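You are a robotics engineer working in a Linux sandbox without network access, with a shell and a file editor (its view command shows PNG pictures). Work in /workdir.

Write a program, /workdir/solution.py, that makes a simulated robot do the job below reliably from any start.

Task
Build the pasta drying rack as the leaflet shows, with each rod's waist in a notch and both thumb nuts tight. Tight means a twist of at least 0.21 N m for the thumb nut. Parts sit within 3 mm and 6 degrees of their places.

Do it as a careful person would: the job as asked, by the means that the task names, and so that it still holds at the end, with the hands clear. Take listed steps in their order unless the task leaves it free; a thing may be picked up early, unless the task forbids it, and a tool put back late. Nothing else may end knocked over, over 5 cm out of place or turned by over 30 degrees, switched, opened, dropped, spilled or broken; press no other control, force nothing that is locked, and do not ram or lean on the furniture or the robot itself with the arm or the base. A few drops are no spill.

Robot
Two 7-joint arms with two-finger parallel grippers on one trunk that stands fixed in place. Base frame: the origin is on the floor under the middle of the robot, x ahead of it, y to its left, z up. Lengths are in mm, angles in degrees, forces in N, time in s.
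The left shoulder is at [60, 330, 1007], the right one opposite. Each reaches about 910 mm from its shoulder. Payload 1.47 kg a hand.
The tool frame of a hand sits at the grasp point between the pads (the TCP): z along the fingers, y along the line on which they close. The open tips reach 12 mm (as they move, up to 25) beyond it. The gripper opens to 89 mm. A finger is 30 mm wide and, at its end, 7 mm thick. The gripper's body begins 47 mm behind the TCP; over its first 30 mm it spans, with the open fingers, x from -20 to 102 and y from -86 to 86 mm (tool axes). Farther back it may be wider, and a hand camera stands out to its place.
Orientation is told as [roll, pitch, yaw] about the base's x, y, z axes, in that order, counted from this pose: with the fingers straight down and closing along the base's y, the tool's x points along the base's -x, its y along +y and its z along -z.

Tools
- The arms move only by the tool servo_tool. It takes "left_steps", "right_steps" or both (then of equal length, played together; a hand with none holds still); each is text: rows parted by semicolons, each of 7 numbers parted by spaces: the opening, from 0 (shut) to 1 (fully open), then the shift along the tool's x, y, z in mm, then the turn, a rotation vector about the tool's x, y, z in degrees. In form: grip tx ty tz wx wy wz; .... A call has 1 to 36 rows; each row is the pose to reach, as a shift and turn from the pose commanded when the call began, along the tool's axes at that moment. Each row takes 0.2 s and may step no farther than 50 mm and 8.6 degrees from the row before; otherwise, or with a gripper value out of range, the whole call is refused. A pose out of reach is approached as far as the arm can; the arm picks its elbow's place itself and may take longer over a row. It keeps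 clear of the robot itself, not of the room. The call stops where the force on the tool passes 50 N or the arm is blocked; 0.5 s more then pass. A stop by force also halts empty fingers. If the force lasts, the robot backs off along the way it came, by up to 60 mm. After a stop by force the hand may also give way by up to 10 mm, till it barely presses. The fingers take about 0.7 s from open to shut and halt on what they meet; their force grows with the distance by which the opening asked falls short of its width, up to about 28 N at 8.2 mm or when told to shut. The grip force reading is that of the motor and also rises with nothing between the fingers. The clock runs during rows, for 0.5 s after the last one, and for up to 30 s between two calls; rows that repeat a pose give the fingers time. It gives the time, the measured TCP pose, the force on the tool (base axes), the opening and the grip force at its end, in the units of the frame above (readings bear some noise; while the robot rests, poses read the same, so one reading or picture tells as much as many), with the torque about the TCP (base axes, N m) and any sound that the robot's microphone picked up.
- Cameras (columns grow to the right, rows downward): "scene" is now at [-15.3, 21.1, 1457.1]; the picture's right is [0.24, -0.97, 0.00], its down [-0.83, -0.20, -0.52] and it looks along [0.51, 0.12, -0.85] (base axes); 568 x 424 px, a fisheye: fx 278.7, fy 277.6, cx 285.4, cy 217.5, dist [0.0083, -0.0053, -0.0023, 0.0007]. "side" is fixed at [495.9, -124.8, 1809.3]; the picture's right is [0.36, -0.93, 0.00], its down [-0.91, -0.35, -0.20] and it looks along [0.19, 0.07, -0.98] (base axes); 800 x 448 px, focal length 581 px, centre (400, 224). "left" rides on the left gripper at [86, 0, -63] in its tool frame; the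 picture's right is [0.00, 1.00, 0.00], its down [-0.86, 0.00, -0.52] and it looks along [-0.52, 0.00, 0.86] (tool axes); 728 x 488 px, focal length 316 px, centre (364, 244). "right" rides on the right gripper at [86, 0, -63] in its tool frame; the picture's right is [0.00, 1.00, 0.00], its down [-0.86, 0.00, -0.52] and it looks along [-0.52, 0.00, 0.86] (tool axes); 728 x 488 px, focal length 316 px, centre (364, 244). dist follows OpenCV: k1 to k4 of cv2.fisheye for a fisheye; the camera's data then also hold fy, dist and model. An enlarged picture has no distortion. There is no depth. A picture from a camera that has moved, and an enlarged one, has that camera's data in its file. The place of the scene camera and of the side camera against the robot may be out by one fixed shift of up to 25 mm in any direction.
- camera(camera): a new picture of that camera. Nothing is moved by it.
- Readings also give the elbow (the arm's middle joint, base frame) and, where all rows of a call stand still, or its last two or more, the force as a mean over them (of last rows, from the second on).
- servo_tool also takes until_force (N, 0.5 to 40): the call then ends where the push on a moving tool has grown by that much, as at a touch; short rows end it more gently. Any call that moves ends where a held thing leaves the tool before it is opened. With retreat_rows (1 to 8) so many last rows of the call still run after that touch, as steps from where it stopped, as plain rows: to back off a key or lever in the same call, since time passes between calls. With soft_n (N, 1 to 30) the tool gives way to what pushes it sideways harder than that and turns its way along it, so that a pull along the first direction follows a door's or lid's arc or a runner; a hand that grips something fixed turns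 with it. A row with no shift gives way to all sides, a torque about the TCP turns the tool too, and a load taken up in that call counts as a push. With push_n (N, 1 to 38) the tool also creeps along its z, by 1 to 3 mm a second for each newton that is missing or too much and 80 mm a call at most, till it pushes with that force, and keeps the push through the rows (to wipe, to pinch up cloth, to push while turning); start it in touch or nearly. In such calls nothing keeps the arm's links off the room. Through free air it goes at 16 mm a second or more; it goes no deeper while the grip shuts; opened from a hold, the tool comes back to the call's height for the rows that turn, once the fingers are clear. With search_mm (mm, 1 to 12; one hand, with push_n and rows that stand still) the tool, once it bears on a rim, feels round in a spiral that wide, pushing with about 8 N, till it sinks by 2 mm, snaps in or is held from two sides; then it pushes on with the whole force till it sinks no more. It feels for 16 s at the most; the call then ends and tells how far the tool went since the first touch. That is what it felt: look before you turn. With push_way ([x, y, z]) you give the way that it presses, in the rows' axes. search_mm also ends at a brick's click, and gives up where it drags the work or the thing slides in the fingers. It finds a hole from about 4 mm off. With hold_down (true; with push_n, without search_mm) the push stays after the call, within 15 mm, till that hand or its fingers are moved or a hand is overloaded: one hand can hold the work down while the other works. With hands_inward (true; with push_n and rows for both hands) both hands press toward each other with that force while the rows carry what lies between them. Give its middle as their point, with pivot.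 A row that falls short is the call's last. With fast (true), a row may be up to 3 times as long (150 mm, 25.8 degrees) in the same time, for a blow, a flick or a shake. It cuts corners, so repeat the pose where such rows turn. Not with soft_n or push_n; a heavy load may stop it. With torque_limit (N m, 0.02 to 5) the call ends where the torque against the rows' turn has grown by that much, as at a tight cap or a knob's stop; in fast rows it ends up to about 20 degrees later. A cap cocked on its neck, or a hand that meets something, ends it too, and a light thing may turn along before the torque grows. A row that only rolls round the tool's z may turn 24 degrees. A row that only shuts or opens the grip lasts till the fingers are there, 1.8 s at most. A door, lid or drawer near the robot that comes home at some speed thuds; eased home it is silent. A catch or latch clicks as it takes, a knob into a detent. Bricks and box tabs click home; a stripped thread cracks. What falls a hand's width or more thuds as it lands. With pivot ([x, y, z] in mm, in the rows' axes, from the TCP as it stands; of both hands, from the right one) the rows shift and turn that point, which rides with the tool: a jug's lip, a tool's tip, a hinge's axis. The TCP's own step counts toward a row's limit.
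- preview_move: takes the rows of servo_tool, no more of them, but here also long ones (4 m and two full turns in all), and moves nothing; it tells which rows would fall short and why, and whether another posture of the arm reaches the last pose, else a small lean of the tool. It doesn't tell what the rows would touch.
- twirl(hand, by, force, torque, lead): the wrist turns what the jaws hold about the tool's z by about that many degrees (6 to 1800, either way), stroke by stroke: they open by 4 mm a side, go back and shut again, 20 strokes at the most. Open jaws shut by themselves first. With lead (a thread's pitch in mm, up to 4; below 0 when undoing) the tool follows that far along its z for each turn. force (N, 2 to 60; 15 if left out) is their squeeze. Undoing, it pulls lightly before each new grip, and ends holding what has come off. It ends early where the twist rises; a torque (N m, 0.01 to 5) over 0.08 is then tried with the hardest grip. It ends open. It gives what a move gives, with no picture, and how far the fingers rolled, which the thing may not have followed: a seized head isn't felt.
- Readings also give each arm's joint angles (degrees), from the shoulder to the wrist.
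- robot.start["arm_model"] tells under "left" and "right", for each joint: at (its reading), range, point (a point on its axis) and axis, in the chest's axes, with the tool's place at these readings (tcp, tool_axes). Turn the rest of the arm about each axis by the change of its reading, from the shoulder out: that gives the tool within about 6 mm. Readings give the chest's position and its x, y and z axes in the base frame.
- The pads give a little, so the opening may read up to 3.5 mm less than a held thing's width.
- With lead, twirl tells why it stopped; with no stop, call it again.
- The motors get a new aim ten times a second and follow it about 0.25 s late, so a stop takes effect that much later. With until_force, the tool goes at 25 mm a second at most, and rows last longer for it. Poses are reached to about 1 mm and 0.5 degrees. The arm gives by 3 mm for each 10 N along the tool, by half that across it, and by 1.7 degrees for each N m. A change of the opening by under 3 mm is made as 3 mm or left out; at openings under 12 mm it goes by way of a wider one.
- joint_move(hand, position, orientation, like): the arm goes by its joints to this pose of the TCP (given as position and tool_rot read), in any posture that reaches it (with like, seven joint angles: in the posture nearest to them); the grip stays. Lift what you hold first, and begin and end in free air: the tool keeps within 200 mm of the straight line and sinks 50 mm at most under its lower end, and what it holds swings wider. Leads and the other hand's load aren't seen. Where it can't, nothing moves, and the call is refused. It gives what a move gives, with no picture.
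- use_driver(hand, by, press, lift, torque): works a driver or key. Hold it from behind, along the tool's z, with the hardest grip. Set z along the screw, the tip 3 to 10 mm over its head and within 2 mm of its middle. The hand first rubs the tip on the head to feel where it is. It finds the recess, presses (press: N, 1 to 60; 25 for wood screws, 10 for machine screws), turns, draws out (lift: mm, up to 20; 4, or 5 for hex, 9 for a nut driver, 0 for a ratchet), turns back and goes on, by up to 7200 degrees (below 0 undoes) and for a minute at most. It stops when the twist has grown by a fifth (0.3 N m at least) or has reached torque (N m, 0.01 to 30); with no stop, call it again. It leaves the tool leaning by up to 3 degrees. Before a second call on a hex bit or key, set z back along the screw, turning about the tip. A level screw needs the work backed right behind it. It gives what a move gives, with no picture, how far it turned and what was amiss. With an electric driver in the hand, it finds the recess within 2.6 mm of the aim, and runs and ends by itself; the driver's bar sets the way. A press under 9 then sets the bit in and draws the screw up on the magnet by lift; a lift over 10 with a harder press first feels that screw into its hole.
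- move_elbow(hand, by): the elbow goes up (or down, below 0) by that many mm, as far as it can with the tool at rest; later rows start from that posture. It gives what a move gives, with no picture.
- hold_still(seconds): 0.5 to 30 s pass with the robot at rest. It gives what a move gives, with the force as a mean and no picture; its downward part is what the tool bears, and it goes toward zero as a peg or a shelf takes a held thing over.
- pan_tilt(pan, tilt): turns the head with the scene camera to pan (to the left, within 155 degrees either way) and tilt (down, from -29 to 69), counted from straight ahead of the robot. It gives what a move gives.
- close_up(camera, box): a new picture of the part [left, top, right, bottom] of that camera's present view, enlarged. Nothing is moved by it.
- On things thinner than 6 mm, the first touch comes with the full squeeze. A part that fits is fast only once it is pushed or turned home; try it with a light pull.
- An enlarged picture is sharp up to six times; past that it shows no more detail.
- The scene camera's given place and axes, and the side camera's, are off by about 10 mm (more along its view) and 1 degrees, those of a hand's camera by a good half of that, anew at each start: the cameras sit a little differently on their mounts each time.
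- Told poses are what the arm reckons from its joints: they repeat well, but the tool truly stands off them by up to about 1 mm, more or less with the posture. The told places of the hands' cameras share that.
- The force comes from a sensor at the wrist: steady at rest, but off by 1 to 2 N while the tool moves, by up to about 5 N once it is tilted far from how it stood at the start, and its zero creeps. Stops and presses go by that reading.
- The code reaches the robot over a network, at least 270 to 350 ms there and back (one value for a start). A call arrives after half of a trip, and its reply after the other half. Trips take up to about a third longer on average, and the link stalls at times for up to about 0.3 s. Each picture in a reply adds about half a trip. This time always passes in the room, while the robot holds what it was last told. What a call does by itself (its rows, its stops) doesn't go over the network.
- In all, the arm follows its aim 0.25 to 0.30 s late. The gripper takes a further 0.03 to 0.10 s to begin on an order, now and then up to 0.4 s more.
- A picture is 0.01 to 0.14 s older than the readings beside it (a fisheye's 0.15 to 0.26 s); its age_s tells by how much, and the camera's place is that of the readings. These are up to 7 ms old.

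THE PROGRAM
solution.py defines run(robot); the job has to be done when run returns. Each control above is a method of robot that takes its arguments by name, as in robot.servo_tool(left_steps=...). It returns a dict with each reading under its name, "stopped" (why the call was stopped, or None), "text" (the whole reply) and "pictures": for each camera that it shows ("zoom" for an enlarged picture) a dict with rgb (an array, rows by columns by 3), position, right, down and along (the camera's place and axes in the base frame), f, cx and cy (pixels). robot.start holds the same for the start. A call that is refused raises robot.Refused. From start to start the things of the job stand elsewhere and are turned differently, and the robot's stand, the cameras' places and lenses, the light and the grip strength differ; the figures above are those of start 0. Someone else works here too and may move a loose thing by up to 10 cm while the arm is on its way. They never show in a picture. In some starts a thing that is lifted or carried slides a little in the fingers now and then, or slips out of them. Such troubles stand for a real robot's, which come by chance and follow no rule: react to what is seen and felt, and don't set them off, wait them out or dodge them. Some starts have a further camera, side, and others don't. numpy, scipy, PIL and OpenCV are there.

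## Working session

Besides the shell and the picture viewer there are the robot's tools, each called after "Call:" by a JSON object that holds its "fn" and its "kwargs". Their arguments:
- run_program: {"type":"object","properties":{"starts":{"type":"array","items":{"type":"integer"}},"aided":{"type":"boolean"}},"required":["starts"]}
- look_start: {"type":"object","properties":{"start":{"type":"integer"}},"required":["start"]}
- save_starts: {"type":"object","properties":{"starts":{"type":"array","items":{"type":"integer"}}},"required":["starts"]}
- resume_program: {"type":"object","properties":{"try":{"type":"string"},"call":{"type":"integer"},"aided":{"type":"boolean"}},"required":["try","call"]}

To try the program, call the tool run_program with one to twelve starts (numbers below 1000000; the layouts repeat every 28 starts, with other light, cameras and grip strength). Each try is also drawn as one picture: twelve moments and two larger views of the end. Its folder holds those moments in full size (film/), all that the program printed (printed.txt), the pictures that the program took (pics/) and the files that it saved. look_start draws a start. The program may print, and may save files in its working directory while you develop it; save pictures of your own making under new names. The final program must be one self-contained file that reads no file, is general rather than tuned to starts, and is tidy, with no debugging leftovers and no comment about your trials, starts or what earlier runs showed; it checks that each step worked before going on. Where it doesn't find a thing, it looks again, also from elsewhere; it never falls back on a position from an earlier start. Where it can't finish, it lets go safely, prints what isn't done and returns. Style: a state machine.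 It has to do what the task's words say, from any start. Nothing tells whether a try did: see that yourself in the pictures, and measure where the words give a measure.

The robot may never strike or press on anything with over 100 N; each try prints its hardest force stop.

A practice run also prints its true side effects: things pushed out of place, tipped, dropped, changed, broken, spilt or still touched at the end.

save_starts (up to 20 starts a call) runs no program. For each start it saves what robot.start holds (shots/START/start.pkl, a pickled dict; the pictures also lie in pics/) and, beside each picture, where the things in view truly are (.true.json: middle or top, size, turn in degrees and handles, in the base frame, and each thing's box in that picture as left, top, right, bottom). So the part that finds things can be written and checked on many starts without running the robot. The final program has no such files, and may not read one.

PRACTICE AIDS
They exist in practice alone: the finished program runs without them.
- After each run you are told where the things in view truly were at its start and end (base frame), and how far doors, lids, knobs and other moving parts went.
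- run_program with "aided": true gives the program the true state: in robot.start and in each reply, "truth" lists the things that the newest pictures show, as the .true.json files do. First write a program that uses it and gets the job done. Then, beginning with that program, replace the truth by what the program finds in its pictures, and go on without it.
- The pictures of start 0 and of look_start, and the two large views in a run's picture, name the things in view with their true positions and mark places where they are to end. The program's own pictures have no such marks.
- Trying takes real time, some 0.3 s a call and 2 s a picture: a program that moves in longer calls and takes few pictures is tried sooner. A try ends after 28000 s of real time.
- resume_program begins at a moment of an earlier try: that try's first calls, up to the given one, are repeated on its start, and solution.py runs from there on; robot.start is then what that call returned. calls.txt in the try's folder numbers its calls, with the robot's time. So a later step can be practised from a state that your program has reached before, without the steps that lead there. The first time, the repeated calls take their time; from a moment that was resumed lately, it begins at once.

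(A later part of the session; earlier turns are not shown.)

```bash
cd /workdir; cat src/e_arm.py
```

```text
# ================================================================ the arms

UPPER_ARM, FOREARM, FOREARM_KINK, WRIST_LENGTH, WRIST_OFFSET = 297.7, 351.1, 12.7, 246.8, 76.0
POINTING_DOWN = np.diag([1.0, -1.0, -1.0, 1.0])     # with the camera toward +x
TOLD_ZERO = np.diag([-1.0, 1.0, -1.0, 1.0])         # the pose from which the robot counts roll, pitch and yaw
SAFE_FROM = 570.0              # how far ahead a load is well over the table
TRAVEL_GAPS = (32.0, 14.0)     # the room that a path leaves: the first if it can


def aimed(position, heading=0.0, lean=0.0, toward=None):
    """A tool pose with the camera on the side of a heading, leaning out of the vertical toward a bearing."""
    toward = heading if toward is None else toward
    return shift(position) @ turn(axis(turn(Z, toward), 1), -lean) @ turn(Z, heading) @ POINTING_DOWN


def backed(pose, distance):
    return pose @ shift(np.multiply.outer(distance, -Z))


def raised(pose, height):
    return shift(np.multiply.outer(height, Z)) @ pose


def links(starts, ends, sides, half):
    along = unit(ends - starts)
    poses = shift((starts + ends) / 2)
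    poses[:, :3, :3] = np.stack([along, sides, np.cross(along, sides)], 2)
    return Boxes(poses, np.outer(length(ends - starts) / 2, X) + half)


class Posture:
    """How an arm with its elbow up stands for each of some tool poses."""

    def __init__(self, shoulder, poses):
        tool = axis(poses, 2)
        self.wrist = self.flange = place(poses) - WRIST_LENGTH * tool
        for _ in range(4):
            self.stretch = length(self.wrist - shoulder)
            out = unit(self.wrist - shoulder)
            ahead = np.minimum((UPPER_ARM ** 2 - FOREARM ** 2 + self.stretch ** 2) / (2 * self.stretch), UPPER_ARM)
            rise = np.sqrt(np.maximum(UPPER_ARM ** 2 - ahead ** 2, 0))
            self.elbow = shoulder + ahead[:, None] * out + rise[:, None] * across(Z, out)
            line = unit(self.wrist - self.elbow)
            back = np.cross(line, unit(np.cross(Z, out)))
            self.forearm = unit(line - np.tan(np.radians(FOREARM_KINK)) * back)
            side = across(self.forearm, tool)
            self.wrist = self.flange - WRIST_OFFSET * side
        self.hinge = unit(np.cross(self.forearm, tool)) * np.sign(shoulder[1])
        self.twist = angle_between(across(tool, self.forearm), -back)
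        self.bend = angle_between(tool, self.forearm)
        self.roll = -np.degrees(np.arctan2(dot(side, axis(poses, 1)), dot(side, axis(poses, 0))))

    def strain(self, limit):
        """How near each pose is to what the arm cannot do: nothing for an easy one, infinite beyond it."""
        shares = np.array([(self.stretch - 590) / 52, (400 - self.stretch) / 130, (30 - self.bend) / 22,
                           (self.twist - 70) / 55, (np.abs(self.roll) - 90) / 65])
        return np.where(shares.max(0) > limit, np.inf, np.sum(np.maximum(shares, 0) ** 2, 0))

    def boxes(self):
        """The link behind the flange, the forearm, and the housing on the outer side of the wrist's hinge."""
        housing = self.wrist + 50 * self.hinge
        return [links(self.wrist, self.flange, self.hinge, 50),
                links(self.wrist - 340 * self.forearm, self.wrist, self.hinge, (0, 45, 45)),
                links(housing - 90 * self.forearm, housing, self.hinge, (38, 26, 40))]


class Link:
    """The robot, and its latest readings."""

    def __init__(self, robot):
        self.robot, self.readings = robot, robot.start

    def call(self, control, **arguments):
        try:
            reply = getattr(self.robot, control)(**arguments)
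        except self.robot.Refused as refusal:
            raise Setback(f"the robot refused {control}: {refusal}") from refusal
        if "left_position" in reply:
            self.readings = reply
        return reply


class Arm:
    def __init__(self, link, world, side):
        self.link, self.world, self.side = link, world, side
        self.sign = 1 if side == "left" else -1
        self.shoulder = np.array(link.readings["chest position"]) + (60, 330 * self.sign, 0)
        self.mirror = np.resize((-self.sign, 1), 7)     # makes both arms count their joints alike
        self.other = None
        self.mount, self.white = CAMERA_MOUNT, None
        self.opening = FULL_OPENING     # as asked of the gripper
        self.held = self.hold = None    # the thing in the fingers, and its pose in the tool frame
        self.held_width = 0.0
        self.aim = self.taken_at = self.pose()      # the pose last commanded, and the one of the last grip

    def reading(self, name):
        return self.link.readings[f"{self.side}_{name}"]

    def pose(self):
        pose = shift(self.reading("position"))
        pose[:3, :3] = Rotation.from_euler("xyz", self.reading("tool_rot"), degrees=True).as_matrix()
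        return pose @ TOLD_ZERO

    def joints(self):
        return self.mirror * self.reading("joint angles")

    # ---- reach and room

    def strain(self, poses, limit=1.0):
        return Posture(self.shoulder, np.reshape(poses, (-1, 4, 4))).strain(limit).reshape(np.shape(poses)[:-2])

    def pieces(self, poses, opening):
        """The boxes of the arm at these poses, each with a margin for how roughly it is known."""
        hand = finger_boxes(opening) + (body_boxes(opening) + CAMERA_BOX).grown(3)
        return [hand.at(poses)] + [boxes.grown(8) for boxes in Posture(self.shoulder, poses).boxes()]

    def clearance(self, poses, obstacles, opening=None, load=None):
        """The gap that the arm, with a load given as boxes in the tool frame, leaves at each pose."""
        poses = np.reshape(poses, (-1, 4, 4))
        pieces = self.pieces(poses, self.reading("gripper_width") if opening is None else opening)
        pieces += [load.at(poses)] if load else []
        return np.min([piece.gaps(obstacles).reshape(len(poses), -1).min(1) for piece in pieces], 0)

    def load(self):
        return self.held.shape.boxes.at(self.hold) if self.held else None

    def overhang(self, poses):
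        """How far the load is, at each pose, from being safely over the table."""
        return np.maximum(SAFE_FROM - place(poses @ self.hold)[:, 0], 0) if self.held else np.zeros(len(poses))

    def surroundings(self):
        other = self.other.pieces(self.other.pose()[None], FULL_OPENING)
        return sum(other, self.world.obstacles(self.held))

    # ---- paths

    def key(self, pose, roll=None):
        """A pose as position, tilt and heading, such that a straight line between two keys never overwinds
        the wrist."""
        tool = axis(pose, 2)
        tilt = unit(np.cross(-Z, tool)) * angle_between(-Z, tool)
        heading = bearing(axis(spin(-tilt) @ pose, 0))
        roll = Posture(self.shoulder, pose[None]).roll[0] if roll is None else roll
        return np.r_[place(pose), tilt[:2], wrap(heading + roll) - roll]

    @staticmethod
    def sweep(keys, step, angle):
        """The poses along straight lines between keys."""
        line = [keys[:1]]
        for start, end in zip(keys[:-1], keys[1:]):
            change = end - start
            count = max(length(change[:3]) / step, (length(change[3:5]) + abs(change[5])) / angle, 1e-9)
            line.append(np.linspace(start, end, int(np.ceil(count)) + 1)[1:])
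        line = np.vstack(line)
        return shift(line[:, :3]) @ spin(line[:, 3:] * (1, 1, 0)) @ turn(Z, line[:, 5]) @ POINTING_DOWN

    def detours(self, start, goal):
        """Ways from one key to another, the shortest first: straight, over things, and round their near side."""
        ways = [[start, goal]]
        for height, nearest, drawn_in in product((0, 860, 930, 1000, 1060, 1120), (2000, 520, 400, 330), (0, 1)):
            first, second = start.copy(), goal.copy()
            for via in (first, second):
                via[0], via[2] = min(via[0], nearest), max(via[2], height)
            ways += [[start, first, second, goal], [start, first, goal], [start, second, goal]] * (1 - drawn_in)
            if drawn_in and nearest < 2000:
                above = [np.r_[end[:2], via[2], end[3:]] for end, via in ((start, first), (goal, second))]
                ways += [[start, above[0], first, second, goal], [start, first, second, above[1], goal]]
        dice = np.random.default_rng(0)
        for _ in range(150):
            vias = np.linspace(start, goal, 4)[1:3] + dice.normal(size=(2, 6)) * (110, 110, 110, 20, 20, 20)
            ways.append([start, *(vias + (-60, 0, 70, 0, 0, 0)), goal])
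        return sorted(map(np.array, ways), key=self.toil)

    def toil(self, keys):
        overhang = np.maximum(SAFE_FROM - keys[:, 0], 0).sum() if self.held else 0
        return length(np.diff(keys, axis=0)).sum() + 30 * len(keys) + 2 * overhang

    def routes(self, goal):
        """Paths from here to a pose on which the arm and its load keep clear of everything known."""
        here, obstacles = self.pose(), self.surroundings()
        ends = self.clearance([here, goal], obstacles, load=self.load())
        for gap, keys in product(TRAVEL_GAPS, self.detours(self.key(here, self.joints()[6]), self.key(goal))):
            poses = self.sweep(keys, 20, 4)
            posture = Posture(self.shoulder, poses)
            gone = np.arange(len(poses))
            awkward = (posture.stretch > 644) | (posture.stretch < 260) | (posture.bend < 6) | (posture.twist > 135)
            needed = np.minimum(gap, np.minimum(ends[0] - 1 + gap / 8 * gone, ends[1] - 1 + gap / 8 * gone[::-1]))
            if not awkward[3:].any() and (self.clearance(poses, obstacles, load=self.load()) >= needed).all():
                yield self.sweep(keys, 40, 7)[1:]

    # ---- moving

    def move(self, control, **arguments):
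        """Calls a control after which the arm aims at where it is."""
        reply = self.link.call(control, hand=self.side, **arguments)
        self.aim = self.pose()
        return reply

    def rows(self, poses):
        steps = inverse(self.aim) @ poses
        return "; ".join(" ".join(f"{value:.3f}" for value in (self.opening / FULL_OPENING, *move, *turning))
                         for move, turning in zip(place(steps), rotation_vector(steps)))

    def play(self, poses, **options):
        """Plays poses as rows in one call. Raises a setback if the load is lost or the arm runs into something."""
        reply = self.link.call("servo_tool", **{f"{self.side}_steps": self.rows(np.array(poses))}, **options)
        # The arm comes to rest within a millimetre of its aim, or else gives way to a load, or else has a new aim.
        if self.is_at(poses[-1], 2.0, 1.2) and not reply["stopped"]:
            self.aim = between(poses[-1], self.pose(), 0.3)
        else:
            loaded = length(np.array(self.reading("force"))) > 3
            self.aim = poses[-1] if loaded and not reply["stopped"] and not options else self.pose()
        if self.held:
            self.held.pose = self.pose() @ self.hold
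            if self.reading("gripper_width") < self.held_width - 4 or "held thing" in (reply["stopped"] or ""):
                lost, self.held = self.held, None
                raise Setback(f"the {lost.shape.name} slipped out of the fingers")
        if reply["stopped"] and not options:
            raise Setback(f"the {self.side} arm was stopped: {reply['stopped']}")
        return reply

    def follow(self, poses):
        """Plays a path of any length, and lets the arm come to rest at its end."""
        poses = np.concatenate([poses, poses[-1:]])
        while len(poses):
            turned = length(rotation_vector(inverse(self.aim) @ poses[:36]))
            count = max(1, int(np.sum(np.maximum.accumulate(turned) < 100)))
            self.play(poses[:count])
            poses = poses[count:]
            if len(poses) and not self.is_at(poses[0], 48, 8.4):
                raise Setback(f"the {self.side} arm fell short of its path")

    def is_at(self, pose, distance, angle):
        return is_near(self.pose(), pose, distance, angle)

    def line(self, goal, step):
        """The poses on the straight way from here to a pose nearby."""
        change = inverse(self.aim) @ goal
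        count = int(np.ceil(max(length(place(change)) / step, length(rotation_vector(change)) / 6, 1)))
        return between(self.aim, goal, np.arange(1, count + 1)[:, None] / count)

    def go(self, goal, step=25):
        self.follow(self.line(goal, step))

    def line_up(self, goal, points, way):
        """Goes to a pose, and tries again till some points of the tool are well in line for a move along a way."""
        for slack in (0.4, 0.5, 0.6, 0.7, 0.8, 1.0, 2.0):
            self.go(goal)
            misses = carry(self.pose(), points) - carry(goal, points)
            if length(np.cross(misses, way)).max() < slack:
                return
        raise Setback(f"the {self.side} arm does not reach its aim")

    def feel(self, goal, way, force):
        """Goes along a way as far as a pose, unless the tool touches something first. Tells how far short it ended."""
        distance = dot(place(goal) - place(self.aim), way)
        self.play(self.line(shift(distance * way) @ self.aim, max(4, distance / 35)), until_force=force)
        return float(dot(place(goal) - place(self.pose()), way))

    def height_over(self, pose):
        return float(self.pose()[2, 3] - pose[2, 3])

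    def search(self, force):
        """Bears down, and feels round for the hole that the load has missed."""
        self.play([self.aim] * 5, push_n=force, push_way=(-Z @ self.aim[:3, :3]).tolist(), search_mm=4)

    def withdraw(self):
        """Backs away along the fingers, as far as is easy."""
        poses = backed(self.aim, np.array([70.0, 50.0, 38.0]))
        easy = np.isfinite(self.strain(poses)) & (self.clearance(poses, self.surroundings()) > 4)
        self.go(poses[easy][0] if easy.any() else backed(self.aim, 28), 12)

    def back_off(self):
        """Gets clear of whatever the hand or its load is near."""
        if self.clearance(self.pose(), self.surroundings(), load=self.load())[0] > 25:
            return
        if self.held:
            self.go(raised(self.aim, 45), 8)
        else:
            self.set_opening(max(self.opening, self.reading("gripper_width") + 6))
            self.withdraw()

    def let_go(self):
        """Lowers what the hand holds onto the roomiest spot, as it lay before, and opens the fingers there."""
        if not self.held:
            return
        spots = np.array(list(product((600, 660), self.sign * np.arange(100, 650, 50), [0])))
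        poses = shift(spots + (TABLE_TOP + 160) * Z - place(self.taken_at)) @ self.taken_at
        room = np.minimum(self.clearance(raised(poses, -90), self.surroundings(), load=self.load()), 30)
        with suppress(Setback):
            self.travel(poses[np.argmax(room + self.world.room_at(spots) / 4 - self.strain(poses))])
        self.feel(shift(TABLE_TOP * Z), -Z, 4)
        self.set_opening(self.held_width + 20)
        self.withdraw()

    def reaches(self, poses):
        sparse = np.concatenate([poses[:-1:len(poses) // 34 + 1], poses[-1:]])
        reply = self.link.call("preview_move", **{f"{self.side}_steps": self.rows(sparse)})
        return "every row is in reach" in reply["text"]

    def travel(self, goal):
        self.other.park()
        if not self.is_at(goal, 1.2, 0.7):
            self.raise_elbow()
            self.go_round(goal)

    def raise_elbow(self):
        """Over many moves the elbow drifts aside, while paths are planned for an elbow that is up."""
        drift = Posture(self.shoulder, self.pose()[None]).elbow[0] - self.reading("elbow")
        if length(drift) > 60:
            with suppress(Setback):
                self.move("move_elbow", by=float(abs(drift[2]) + 20))

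    def go_round(self, goal, may_unwind=True):
        """Goes to a pose by a free path, by way of a fresh posture if the present one does not lead there."""
        for poses in islice(self.routes(goal), 3):
            if self.reaches(poses):
                self.follow(poses)
                if not self.is_at(goal, 8, 3):
                    raise Setback(f"the {self.side} arm fell short of its aim")
                return
        if not may_unwind:
            raise Setback(f"the {self.side} arm finds no way")
        self.unwind()
        self.go_round(goal, False)

    def homes(self):
        """Poses to wait in, in front of the table and well to the arm's own side."""
        return [aimed((x, self.sign * y, z), self.sign * 20, 15) for x, y, z in
                ((420, 540, 1060), (400, 460, 1100), (450, 600, 1100))]

    def is_parked(self):
        return any(self.is_at(home, 30, 15) for home in self.homes())

    def is_natural(self):
        joints = self.joints()
        return abs(joints[4]) < 75 and joints[5] > 0 and abs(joints[2]) < 45

    def park(self):
        if not self.is_parked():
            self.go_round(self.homes()[0])
        if not self.is_natural():
            self.unwind()

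    def unwind(self):
        """Takes the natural posture, by the joints. They swing wide, so first the arm leaves the table."""
        if place(self.pose())[0] > 480 and self.world.base:
            aside = self.pose()
            aside[:3, 3] = place(self.homes()[0])
            for goal in (self.homes()[0], aside):
                poses = next(self.routes(goal), None)
                if poses is not None and self.reaches(poses):
                    self.follow(poses)
                    break
        for home in self.homes():
            angles = Rotation.from_matrix((home @ TOLD_ZERO)[:3, :3]).as_euler("xyz", degrees=True)
            like = self.mirror * (bearing(place(home) - self.shoulder), -10, 0, 135, 0, 25, 0)
            try:
                self.move("joint_move", position=place(home).tolist(), orientation=angles.tolist(), like=like.tolist())
            except Setback:
                continue
            if self.is_parked():
                return
        raise Setback(f"the {self.side} arm cannot take its natural posture")

    # ---- the fingers

    def set_opening(self, opening):
        self.held, self.opening = None, min(opening, FULL_OPENING)
        if abs(self.reading("gripper_width") - self.opening) > 1.5:
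            self.play([self.aim] * 2)

    def close_on(self, thing, width, grasp):
        """Shuts the fingers, and checks by their opening that they hold the thing."""
        self.set_opening(0.0)
        self.held_width = self.reading("gripper_width")
        if abs(self.held_width - width) > 3.5:
            raise Setback(f"the fingers did not close on the {thing.shape.name} as they should")
        # The pads centre and square the thing between them, and leave the rest of its pose as it was.
        off = inverse(self.pose()) @ thing.pose @ grasp
        self.hold = shift(place(off) * (1, 0, 1)) @ spin(rotation_vector(off) * Y) @ inverse(grasp)
        self.held, self.taken_at = thing, self.pose()

    def twirl(self, degrees, torque, lead):
        """Turns what is between the fingers, and ends with them open. Tells how far, and if the torque was reached."""
        reply = self.move("twirl", by=degrees, force=15, torque=torque, lead=lead)
        self.held, self.opening = None, self.reading("gripper_width")
        return abs(reply["fingers rolled"]), "rose to the torque" in (reply["stopped"] or "")

    def check_hold(self, view):
        """Takes from a view how the load sits in the fingers, in which it may have slid or swung."""
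        shape, tool, others = self.held.shape, self.pose(), self.world.others(self.held)
        pose, pads = tool @ self.hold, tool @ shift((fingertip(self.held_width) - 6) * Z)
        if shape is NUT:
            up = axis(pose if abs(self.hold[1, 2]) < 0.7 else tool, 2)
            pads = frame(np.cross(axis(tool, 1), up), up, place(pose))
        # The swing of a round part hardly shows, and so counts only where it is plain.
        freedom, doubt, swings = {NUT: ((2, .3, .5, .1, .3, .1), 0.1, (0, -12, 12, -25, 25)),
                                  ROD: ((5, .4, .5, .3, .2, .3), 0.15, (0, -8, 8))}.get(
                                      shape, ((5, .4, 1, .3, 3, .3), 0.05, (0, -8, 8)))
        trials = []
        for slide, swing in product((0, -5, 5, -10, 10), swings):
            trial = Thing(shape, nudge(pads, (slide, 0, 0, 0, swing, 0)) @ pose)
            trial.pose = fit([view], [trial], freedom, others, 4, pads) @ trial.pose
            trials.append((agreement(view, trial, others) - 0.05 * bool(slide) - doubt * bool(swing), trial))
        best = max(trials, key=lambda trial: trial[0])[1]
        if likeness([view], best, others) < SURE * 0.7:
            raise Setback(f"the {shape.name} does not show in the fingers as it should")
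        # A nut is better known from where it lay than from such a view, unless it has plainly moved.
        if not (shape is NUT and is_near(best.pose, pose, 1.5, 3)):
            self.held.pose, self.hold = best.pose, inverse(tool) @ best.pose

    # ---- the camera

    def picture(self):
        self.link.call("hold_still", seconds=0.5)
        return self.link.call("camera", camera=self.side)["pictures"][self.side]

    def view(self, picture, pose, opening):
        return View(picture, pose @ self.mount, self.white, (finger_boxes(opening) + body_boxes(opening)).at(pose))

    def look(self):
        return self.view(self.picture(), self.pose(), self.reading("gripper_width"))

    def scan(self, spots):
        """Views straight down from some spots. The first scan also tells the camera's white and its true mount."""
        self.other.park()
        shots = []
        for x, y, heading in spots:
            turned = aimed((0, 0, 0), heading, 31)
            poses = shift(np.array([(x, y, z) for z in (1100, 1160, 1220)]) - place(turned @ self.mount)) @ turned
            free = np.isfinite(self.strain(poses)) & (self.clearance(poses, self.surroundings(), FULL_OPENING) > 25)
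            if free.any():
                self.travel(poses[free][0])
                self.set_opening(FULL_OPENING)
                shots.append((self.picture(), self.pose()))
        if self.white is None and shots:
            pictures = [picture for picture, _ in shots]
            self.mount, self.white = camera_mount(pictures, table_colour(pictures)), table_colour(pictures)
        return [self.view(picture, pose, FULL_OPENING) for picture, pose in shots]

    def viewpoints(self, points, distance, count, like=None, ignoring=()):
        """Tool poses from which the camera sees some points, from above and from different sides."""
        like = self.pose() if like is None else like
        middle = points.mean(0)
        outward = bearing(middle - self.shoulder)
        turns = np.array([like] + [aimed((0, 0, 0), outward + heading, lean, outward)
                                   for heading, lean in product((0, -45, 45, -90, 90), (15, 31, 45))])
        turns[:, :3, 3] = 0
        rays = unit(np.array(list(product((0, -0.25, 0.25, -0.5, 0.5), (-0.5, -0.25, 0, 0.15), [1]))))
        ranges = distance * np.array([1, 1.3, 1.7, 2.2])
        turned, ray, far = np.array(list(product(*map(range, (len(turns), len(rays), len(ranges)))))).T
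        cameras = turns[turned] @ self.mount
        sights = np.einsum("nij,nj->ni", cameras[:, :3, :3], rays[ray])
        poses = shift(middle - ranges[far, None] * sights - place(cameras)) @ turns[turned]
        costs = (0.5 * self.strain(poses) + 0.5 * far + (turned > 0) * 0.5 + angle_between(sights, -Z) / 40
                 + length(rotation_vector(inverse(like) @ turns))[turned] / 150 + self.overhang(poses) / 25)
        obstacles, hiding, chosen = self.surroundings(), self.world.others(self.held, *ignoring).grown(-1), []
        own = finger_boxes(self.reading("gripper_width")) + body_boxes(FULL_OPENING) + (self.load() or Boxes())
        for _ in range(400):
            i = int(np.argmin(costs))
            if len(chosen) == count or not np.isfinite(costs[i]):
                break
            costs[i], camera = np.inf, poses[i] @ self.mount
            local = carry(inverse(camera), points)
            seen = (np.abs(local[:, :2]) < local[:, 2:] * (1.05, 0.68)).all(1)
            seen &= ~(own.at(poses[i]) + hiding).hide(place(camera), points)
            if seen.mean() > 0.7 and self.clearance(poses[i], obstacles, load=self.load())[0] > 20:
                chosen.append(poses[i])
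                costs[angle_between(sights, sights[i]) < 24] = np.inf
        return chosen

    def look_at(self, points, distance, count, like=None, ignoring=()):
        """Views of some points. In each, what the hand holds counts as being in the way."""
        self.other.park()
        views = []
        for pose in self.viewpoints(points, distance, count, like, ignoring):
            self.travel(pose)
            views.append(self.look())
            if self.held:
                views[-1].in_the_way += self.held.boxes().grown(2)
        if not views:
            raise Setback(f"the {self.side} arm finds no place to look from")
        return views
```

```bash
cd /workdir; cat src/f_plan.py
```

```text
# ================================================================ planning

HOVER, NEAR = 75.0, 30.0    # how far back along the tool a hand looks at a part before it takes it
LIFT = 30.0
HOOK_DEPTH, HOOK_GAP = 10.0, 1.5    # how far below and behind a rim the fingers go to draw the base by it
HOOK_LAG = 8.0                      # how far the base stays behind the fingers, as the arm gives
STRIDE = 40.0                       # how far one end of the base may be drawn ahead of the other

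Pull = namedtuple("Pull", "arm opening start tools end")


def bar_grasp(width, lean, along, over):
    """The tool's pose on a long part, with the lowest corner of its fingertips so far beyond the part's axis."""
    rise = FINGER_HALF * abs(np.sin(np.radians(lean))) - over
    return aimed((along, 0, rise), 0, lean) @ shift(-fingertip(width) * Z)


def nut_grasp(lean, aside, depth, skew=0):
    """The tool's pose on a nut whose middle lies so far aside on the pads and so deep between them."""
    return aimed((0, 0, 0), 0, lean) @ turn(X, skew) @ shift((-aside, 0, depth - fingertip(27)))


class Handling:
    """How a kind of part is gripped and put in.

    Each grasp comes with a cost. The fitting ones keep the part's joint in the camera's view; the rough ones
    only serve to lay it down anew. The widths are those between the pads along its y and its z axis.
    The part is lowered into its seat from entry above it until it bears so hard. Its joints lie so far along it.
    """

    def __init__(self, widths, opening, release, entry, force, joints, fitting, rough):
        self.widths, self.opening, self.release, self.entry, self.force = widths, opening, release, entry, force
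        self.joints = np.outer(joints, X)
        self.grasps, self.costs = map(np.array, zip(*fitting, *rough))
        self.fitting = np.arange(len(self.grasps)) < len(fitting)


def rough_grasps(width, over, alongs, ends=(0,)):
    return [(turn(Z, end) @ bar_grasp(width, lean, along, over), 0.3 + abs(lean) / 150 + abs(along) / 150)
            for end, lean, along in product(ends, (-25, 0, 20, 35, 50), alongs)]


def rough_nut_grasps():
    pads = ((0, 4), (0, 7), (-7, 4), (7, 4), (-12, 3), (12, 3), (-10, 7), (10, 7))
    square = [(nut_grasp(lean, aside, depth), 0.3 + abs(aside) / 40 + (7 - depth) / 30)
              for lean, (aside, depth) in product(range(-165, 181, 15), pads)]
    skewed = [(nut_grasp(up + lean, aside, depth, skew), 1.0 + abs(skew) / 30 + abs(aside) / 40)
              for (up, depth), lean, aside, skew in product(((0, 1), (180, -2)), (-20, 0, 20), (-7, 0, 7),
                                                            (-20, -12, 12, 20))]
    by_faces = [(shift(-2 * Z) @ nut_grasp(0, aside, depth, skew), 0.6 + abs(aside) / 20 + (8 - depth) / 20)
                for skew, (aside, depth) in product((-90, 90), ((0, 8), (-6, 7), (6, 7), (-9, 5), (9, 5)))]
    return square + skewed + by_faces


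HANDLING = {
    POST: Handling((22, 22), 38, 44, 34, 6, [-POST.half[0]],
                   [(bar_grasp(22, lean, along + 0.7 * lean, over), abs(lean) / 40 + along / 100 + (11 - over) / 20)
                    for lean, along, over in product((-20, -10, 0, 10), (24, 40), (11, 8))],
                   rough_grasps(22, 7, (-50, 0, 50), (0, 180))),
    BEAM: Handling((30, 20), 44, 46, 50, 5, [-STUD_OFFSET, STUD_OFFSET],
                   [(bar_grasp(30, lean, along - lean, over), abs(lean - 10) / 50 + (7 - over) / 20 + 1 - along / 36)
                    for lean, along, over in product((0, 10, 20, 30), (36, 18, 0), (7, 4))],
                   rough_grasps(30, 5, (-60, 0, 60))),
    ROD: Handling((11.5, 11.5), 23, 18.5, 22, 2.5, [0],
                  [(bar_grasp(11.5, lean, along, over), abs(lean - 20) / 50 + abs(along + 45) / 60 + (8 - over) / 15)
                   for lean, along, over in product((10, 20, 30), (-55, -45, -36), (8, 6, 4))],
                  rough_grasps(11.5, 4, (-95, -45, 45, 95))),
    RAIL: Handling((26, 12), 40, 42, 30, 5, [-STUD_OFFSET, STUD_OFFSET],
                   [(bar_grasp(26, lean, along - lean, 3), abs(lean - 10) / 50 + 1 - along / 36)
                    for lean, along in product((0, 10, 20, 30), (36, 18, 0))],
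                   rough_grasps(26, 3, (-60, 0, 60))),
    NUT: Handling((27, 16), 39, 39, 12, 3, [0], [(nut_grasp(0, 0, 5.8), 0)], rough_nut_grasps()),
}


def lies_ready(thing):
    """A nut goes onto its stud only from lying flat, collar down."""
    return thing.shape is not NUT or thing.pose[2, 2] > 0.995


def ways_to_lie(thing):
    """For each way that a part may be laid on a spot: its pose there, and the poses from which it settles into it.

    A nut that is upside down is turned over by way of its rim.
    """
    shape, upright = thing.shape, thing.pose[2, 2]
    if shape is not NUT:
        ways = turn(Z, np.arange(0, 360 if shape is POST else 180, 30)) @ shift(shape.half[2] * Z)
        return [(way, [way]) for way in ways]
    yaws, flat, upside_down = turn(Z, np.arange(0, 360, 45)), shift(10 * Z), shift(6 * Z) @ turn(Y, 180)
    on_rim, nearly_on_rim = shift(14 * Z) @ turn(Y, 90), shift(14.8 * Z) @ turn(Y, 100)
    ways = [(flat, [flat, *(yaws @ shift(12.5 * Z) @ turn(Y, 25))] if upright < 0.95 else [flat])]
    ways += [(yaw @ on_rim, [yaw @ on_rim, yaw @ nearly_on_rim]) for yaw in yaws if upright < 0.5]
    return ways + [(upside_down, [upside_down])] * int(upright < -0.5)


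class Move:
    """A part for an arm to take by a grasp, and to bring to a slot or else to lay down at a pose."""

    def __init__(self, arm, thing, grasp, slot=None, pose=None):
        self.arm, self.thing, self.grasp, self.slot, self.pose = arm, thing, grasp, slot, pose
        self.handling = HANDLING[thing.shape]
        self.width = self.handling.widths[np.argmax(np.abs(grasp[1:3, 1]))]


class Planner:
    def __init__(self, world, arms):
        self.world, self.arms = world, arms
        self.failed = []    # the moves that went wrong since the rack last grew
        self.pulls = []     # the pulls on the base so far

    def start_of(self, slot):
        """Where a slot's part is when the hand has put it in."""
        return raised(self.world.seat(slot), NUT_RUN if slot.shape is NUT else 0.0)

    # ---- grasps

    def holds_at(self, arm, thing, pose, grasps, seating=False, slack=0.0):
        """For each grasp, the cost and the tool pose of the best way to hold a part that is at a pose."""
        handling, obstacles = HANDLING[thing.shape], self.world.obstacles(thing)
        opening, lift = (handling.release, handling.entry) if seating else (handling.opening, LIFT)
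        tools = pose @ thing.shape.symmetries @ grasps[:, None]
        costs = np.where(tools[..., 2, 2] < (0.3 if seating else -0.3), 0.0, np.inf)
        for back, up, gap in ((0, 0, 0.5), (NEAR if seating else HOVER, 0, 4), (NEAR / 2, 0, 0.5), (0, lift, 0.5)):
            probes, live = raised(backed(tools, back), up), np.isfinite(costs)
            costs[live] += arm.strain(probes[live], 1 + slack / 25) / 3
            live = np.isfinite(costs)
            if live.any():
                room = arm.clearance(probes[live], obstacles, opening) - gap
                costs[live] += np.where(room < -slack, np.inf, 0.2 * ramp(room, 3, 0))
        if thing.shape is ROD:
            costs += np.abs(tools[..., 2, 1])
        if arm.held is thing:
            costs += angle_between(axis(tools, 0), axis(arm.pose(), 0)) / 500
        best = np.arange(len(grasps)), costs.argmin(1)
        return costs[best], tools[best]

    def tool_at(self, move, pose=None):
        """The tool's pose for a move: to take its part at a pose, or else to bring it to its end as it is held."""
        grasp, seating = inverse(move.arm.hold) if move.arm.held else move.grasp, False
        if pose is None:
            seating = move.slot is not None
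            pose = self.start_of(move.slot) if seating else move.pose
        costs, tools = self.holds_at(move.arm, move.thing, pose, grasp[None], seating, slack=2.0)
        if not np.isfinite(costs[0]):
            raise Setback(f"the hand has no room or reach for the {move.thing.shape.name}")
        return tools[0]

    def access(self, thing, pose, wanted, seating=False):
        """The costs of holding a part at a pose, by arm and grasp, for the wanted ones of them."""
        costs, grasps = np.full(wanted.shape, np.inf), HANDLING[thing.shape].grasps
        for row, arm, chosen in zip(costs, self.arms, wanted):
            if chosen.any():
                row[chosen] = self.holds_at(arm, thing, pose, grasps[chosen], seating)[0]
        return costs

    def pickup(self, thing, wanted):
        """The costs of taking a part from where it lies. An arm that is already at work comes cheaper."""
        above = thing.shape.boxes.grown(-2).at(raised(thing.pose, np.array([8.0, 20.0])))
        buried = above.gap(boxes_of(other for other in self.world.loose if other is not thing)) < 0
        waiting = np.array([[0.3 * arm.is_parked()] for arm in self.arms])
        return self.access(thing, thing.pose, wanted & (not buried)) + waiting

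    # ---- places to lay a part down

    def spots(self, thing):
        """Free, level places for a part, well apart: each as the ways in which the part can lie there."""
        world = self.world
        points = np.array(list(product(np.arange(560, 800, 20.0), np.arange(-700, 450, 20.0), [0])))
        points = points[world.room_at(points) > 30]
        points[:, 2] = world.ground(points)
        crowd = boxes_of(other for other in world.loose if other is not thing) + world.rack_zone()
        room = Boxes(shift(points), np.ones_like(points)).gaps(crowd.grown(25))
        worth = room + np.minimum(world.room_at(points), 70) / 2 - np.abs(points[:, 0] - 640) / 8
        points = list(points[np.argsort(-worth)][np.sort(-worth) < 0])
        taken, spots = [], []
        for point in points:
            if len(taken) < 12 and all(length(point - other) > 85 for other in taken):
                ways = [(shift(point) @ rest, shift(point) @ np.array(starts)) for rest, starts in ways_to_lie(thing)]
                ways = [way for way in ways if self.can_lie(thing.shape, way[0], crowd)]
                taken += [point] * bool(ways)
                spots += ways
        for rail, x in product(world.built(RAIL), (-72, 72)):       # where one hand can leave a nut for the other
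            rest = shift(carry(rail.pose, x * X) + (RAIL.half[2] + 10) * Z)
            spots.append((rest, rest[None]))
        return spots

    def can_lie(self, shape, pose, crowd):
        world, boxes = self.world, shape.boxes.at(pose)
        outline = carry(pose, np.array(list(product(*(np.linspace(-h, h, int(h / 4) + 2) for h in shape.half + 6)))))
        ground = world.ground(outline)
        level = np.ptp(ground) < 1 and abs(ground[0] - boxes.corners()[..., 2].min()) < 1
        return level and world.room_at(outline).min() > 8 and boxes.gap(crowd) > 20

    # ---- moves

    def choose(self, thing, costs, slot=None, poses=None):
        """The cheapest move by arm and grasp, of which those that have just failed come dearer."""
        for move in self.failed:
            if move.thing.shape is thing.shape:
                same = np.abs(move.handling.grasps - move.grasp).sum((1, 2)) < 1e-6
                costs = costs + 0.4 * np.outer([arm is move.arm for arm in self.arms], same)
        arm, grasp = np.unravel_index(np.argmin(costs), costs.shape)
        if not np.isfinite(costs[arm, grasp]):
            return None
        pose = None if slot else poses[arm, grasp]
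        return Move(self.arms[arm], thing, HANDLING[thing.shape].grasps[grasp], slot, pose)

    def by_way_of(self, thing, spots, wanted):
        """The least costs, by arm and grasp, of laying a part down on a spot and going on from there."""
        best, poses = np.full(wanted.shape, np.inf), np.zeros(wanted.shape + (4, 4))
        handling = HANDLING[thing.shape]
        for onward, releases in spots:
            suitable = (handling.grasps[:, 2, 2] < -0.95) | (releases[0, 2, 3] < TABLE_TOP + 100)
            for index, release in enumerate(releases):
                costs = self.access(thing, release, wanted & suitable) + handling.costs + onward
                costs += 0.5 * bool(index) + length(place(release) - place(thing.pose)) / 600
                costs += 0.8 * ramp(self.world.room_at(place(release)), 100, 30)
                poses[costs < best] = release
                best = np.minimum(best, costs)
        return best, poses

    def restage(self, thing, to_go):
        """The first of up to four moves that lay a part down anew, till it can be held by a grasp in to_go."""
        everything = np.ones(to_go.shape, bool)
        here, spots = self.pickup(thing, everything), self.spots(thing)
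        least, move = np.inf, None
        for further in range(4 if np.isfinite(here).any() else 0):
            onward = [(self.access(thing, rest, np.isfinite(to_go)) + to_go).min() for rest, _ in spots]
            useful = [(onward[i] + 1, spots[i][1]) for i in np.argsort(onward)[:24] if np.isfinite(onward[i])]
            costs, poses = self.by_way_of(thing, useful, np.isfinite(here))
            if (here + costs).min() < least:
                least, move = (here + costs).min(), self.choose(thing, here + costs, poses=poses)
            if least < 4.5 + 1.5 * further:
                break
            to_go = self.by_way_of(thing, useful, everything)[0]
        return move

    def fitting_costs(self, thing, slot=None):
        handling = HANDLING[thing.shape]
        wanted = np.tile(handling.fitting, (len(self.arms), 1))
        if slot is None:
            return np.where(wanted, handling.costs, np.inf)
        return self.access(thing, self.start_of(slot), wanted, seating=True) + handling.costs

    def direct(self, thing, slot):
        to_go = self.fitting_costs(thing, slot)
        return self.choose(thing, self.pickup(thing, np.isfinite(to_go)) + to_go, slot)

    def fill(self, slots):
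        """The next move toward filling the first of these slots, with the part farthest to the right if it can."""
        things = sorted((t for t in self.world.loose if t.shape is slots[0].shape), key=lambda t: t.pose[1, 3])
        things.sort(key=lies_ready, reverse=True)
        moves = chain((self.direct(thing, slots[0]) for thing in things if lies_ready(thing)),
                      (self.restage(thing, self.fitting_costs(thing, slots[0])) for thing in things))
        return next(filter(None, moves), None)

    def regrip(self, slot):
        """The move that takes hold again of a nut that is already on its stud."""
        move = self.choose(slot.thing, self.fitting_costs(slot.thing, slot), slot)
        if not move:
            raise Setback(f"no hand reaches the {slot}")
        return move

    def clear(self, zone):
        """The next move that takes a loose part out of a zone."""
        things = [thing for thing in self.world.loose if thing.boxes().gap(zone) < 0]
        return next(filter(None, (self.restage(thing, self.fitting_costs(thing)) for thing in things)), None)

    def lay_down(self, arm):
        """A move that lays down what an arm holds, as it holds it."""
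        thing, grasp = arm.held, inverse(arm.hold)
        poses = [releases[0] for _, releases in self.spots(thing)]
        costs = [self.holds_at(arm, thing, pose, grasp[None])[0][0] + length(place(pose) - place(thing.pose)) / 400
                 for pose in poses]
        if not np.isfinite(costs).any():
            return None
        return Move(arm, thing, grasp, pose=poses[int(np.argmin(costs))])

    def draw_out(self, slot):
        """For the topmost of some parts that no grasp suits: an arm, and the poses between which its shut fingers
        draw the part along itself, till its end stands out from its neighbour."""
        things = sorted((t for t in self.world.loose if t.shape is slot.shape is not NUT), key=lambda t: -t.pose[2, 3])
        best, stroke = -np.inf, None
        for thing, way, arm, lean, aside in product(things[:1], turn(Z, [0, 180]), self.arms, (10, 22, 34),
                                                    (0, -3, 3, -6, 6)):
            pose = thing.pose @ way
            neighbour = min((place(inverse(pose) @ other.pose) for other in things[1:]), key=length, default=0 * X)
            alongs = thing.shape.half[0] + FINGER_HALF + np.linspace(12, 3 + np.clip(neighbour[0] - 33, -60, -20), 5)
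            tools = pose @ shift(aside * Y) @ np.array([bar_grasp(0, lean, along, 3) for along in alongs])
            room = arm.clearance(tools, self.world.obstacles(thing), 0).min()
            worth = min(room, 4) - abs(aside) / 4 - arm.strain(raised(tools[[0, 0]], np.array([0, NEAR]))).max()
            if worth > best and room > -1 and self.world.room_at(carry(pose, -60 * X)) > 40:
                best, stroke = worth, (arm, tools[0], tools[-1])
        if not stroke:
            raise Setback(f"there is no part in view and in reach for the {slot}")
        return stroke

    # ---- drawing the base within reach

    def base_track(self):
        """The poses by which the base slides to its berth, keeping as clear of the boards as it can."""
        base, boards = self.world.base, boxes_of(self.world.boards)
        yaw, shares = bearing(axis(base.pose, 0)), np.linspace(0, 1, 21)
        best, track = -np.inf, None
        for aside, turned, early in product(range(-50, 51, 5), range(-12, 13, 3), (shares, np.sqrt(shares))):
            way = np.outer(shares, (BERTH - HOOK_LAG - base.pose[0, 3]) * X) + np.outer(early, aside * Y)
            poses = shift(place(base.pose) + way) @ turn(Z, yaw + early * turned)
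            gaps = BASE.boxes.at(poses).gaps(boards)
            worth = (np.minimum(gaps, 8).mean() + min(gaps.min(), 8)
                     - abs(aside) / 12 - abs(turned) / 5 - abs(yaw + turned - 90) / 4)
            if worth > best:
                best, track = worth, poses
        return track

    def stride(self, track):
        """The mortise that lags, and the poses of the base as that is drawn along a track and past the other."""
        base = self.world.base.pose
        offset = STUD_OFFSET if base[0, 0] > 0 else -STUD_OFFSET
        pivot, way = carry(base, -offset * X), place(track @ shift(offset * X))
        poses = [frame(offset * (spot - pivot), Z, spot) for spot in way if spot[0] > pivot[0] - STRIDE]
        return offset, poses @ shift(-offset * X)

    def hook(self, track, rim, room, opening, asides, press):
        """The best pull along a track with the backs of the fingers on a rim of the base that has so much room
        behind it, if there is one. The load makes the fingers ride up, so they aim deeper by press as they pull."""
        rims = track @ frame(-Y, Z, (*rim, BASE.half[2]))
        obstacles, best, pull = self.world.obstacles(self.world.base), np.inf, None
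        for arm, first, last, aside in product(self.arms, range(22, 47, 4), range(14, 47, 4), asides):
            leans = np.linspace(first, last, len(rims))
            depths = np.minimum(HOOK_DEPTH, (room - 2 * HOOK_GAP) * np.sin(np.radians(2 * leans)) / 2)
            sunk = depths / np.cos(np.radians(leans)) - fingertip(opening)
            tools = (rims @ shift(HOOK_GAP * X + arm.sign * aside * Y) @ turn(Y, -leans) @ POINTING_DOWN
                     @ shift(FINGER_HALF * X + np.outer(sunk, Z)))
            above = raised(tools[[0, 0, -1]], np.array([NEAR, HOVER, 2 * LIFT]))
            cost = max(arm.strain(tools, 0.8 if opening else 1.0).max(), arm.strain(above).max())
            cost += abs(first - last) / 100 + aside / 80 - depths.min() / 5
            cost += sum(is_near(tools[0], tried.start, 12, 3) for tried in self.pulls)
            if cost < best and arm.clearance(tools[:2], obstacles, opening).min() > 3:
                best, pull = cost, Pull(arm, opening, tools[0], backed(tools, -press), track[-1])
        return pull

    def pull(self):
        """The next pull on the base: all the way by its far edge, or one stride by a mortise if that is too far."""
        track = self.base_track()
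        offset, stride = self.stride(track)
        pull = (self.hook(track, (0, -BASE.half[1]), np.inf, FULL_OPENING, (0, 15, 30), 17.0)
                or self.hook(stride, (offset, MORTISE_HALF), 2 * MORTISE_HALF, 0.0, [0], 9.0))
        if not pull:
            raise Setback("no hand reaches the base")
        self.pulls.append(pull)
        return pull
```

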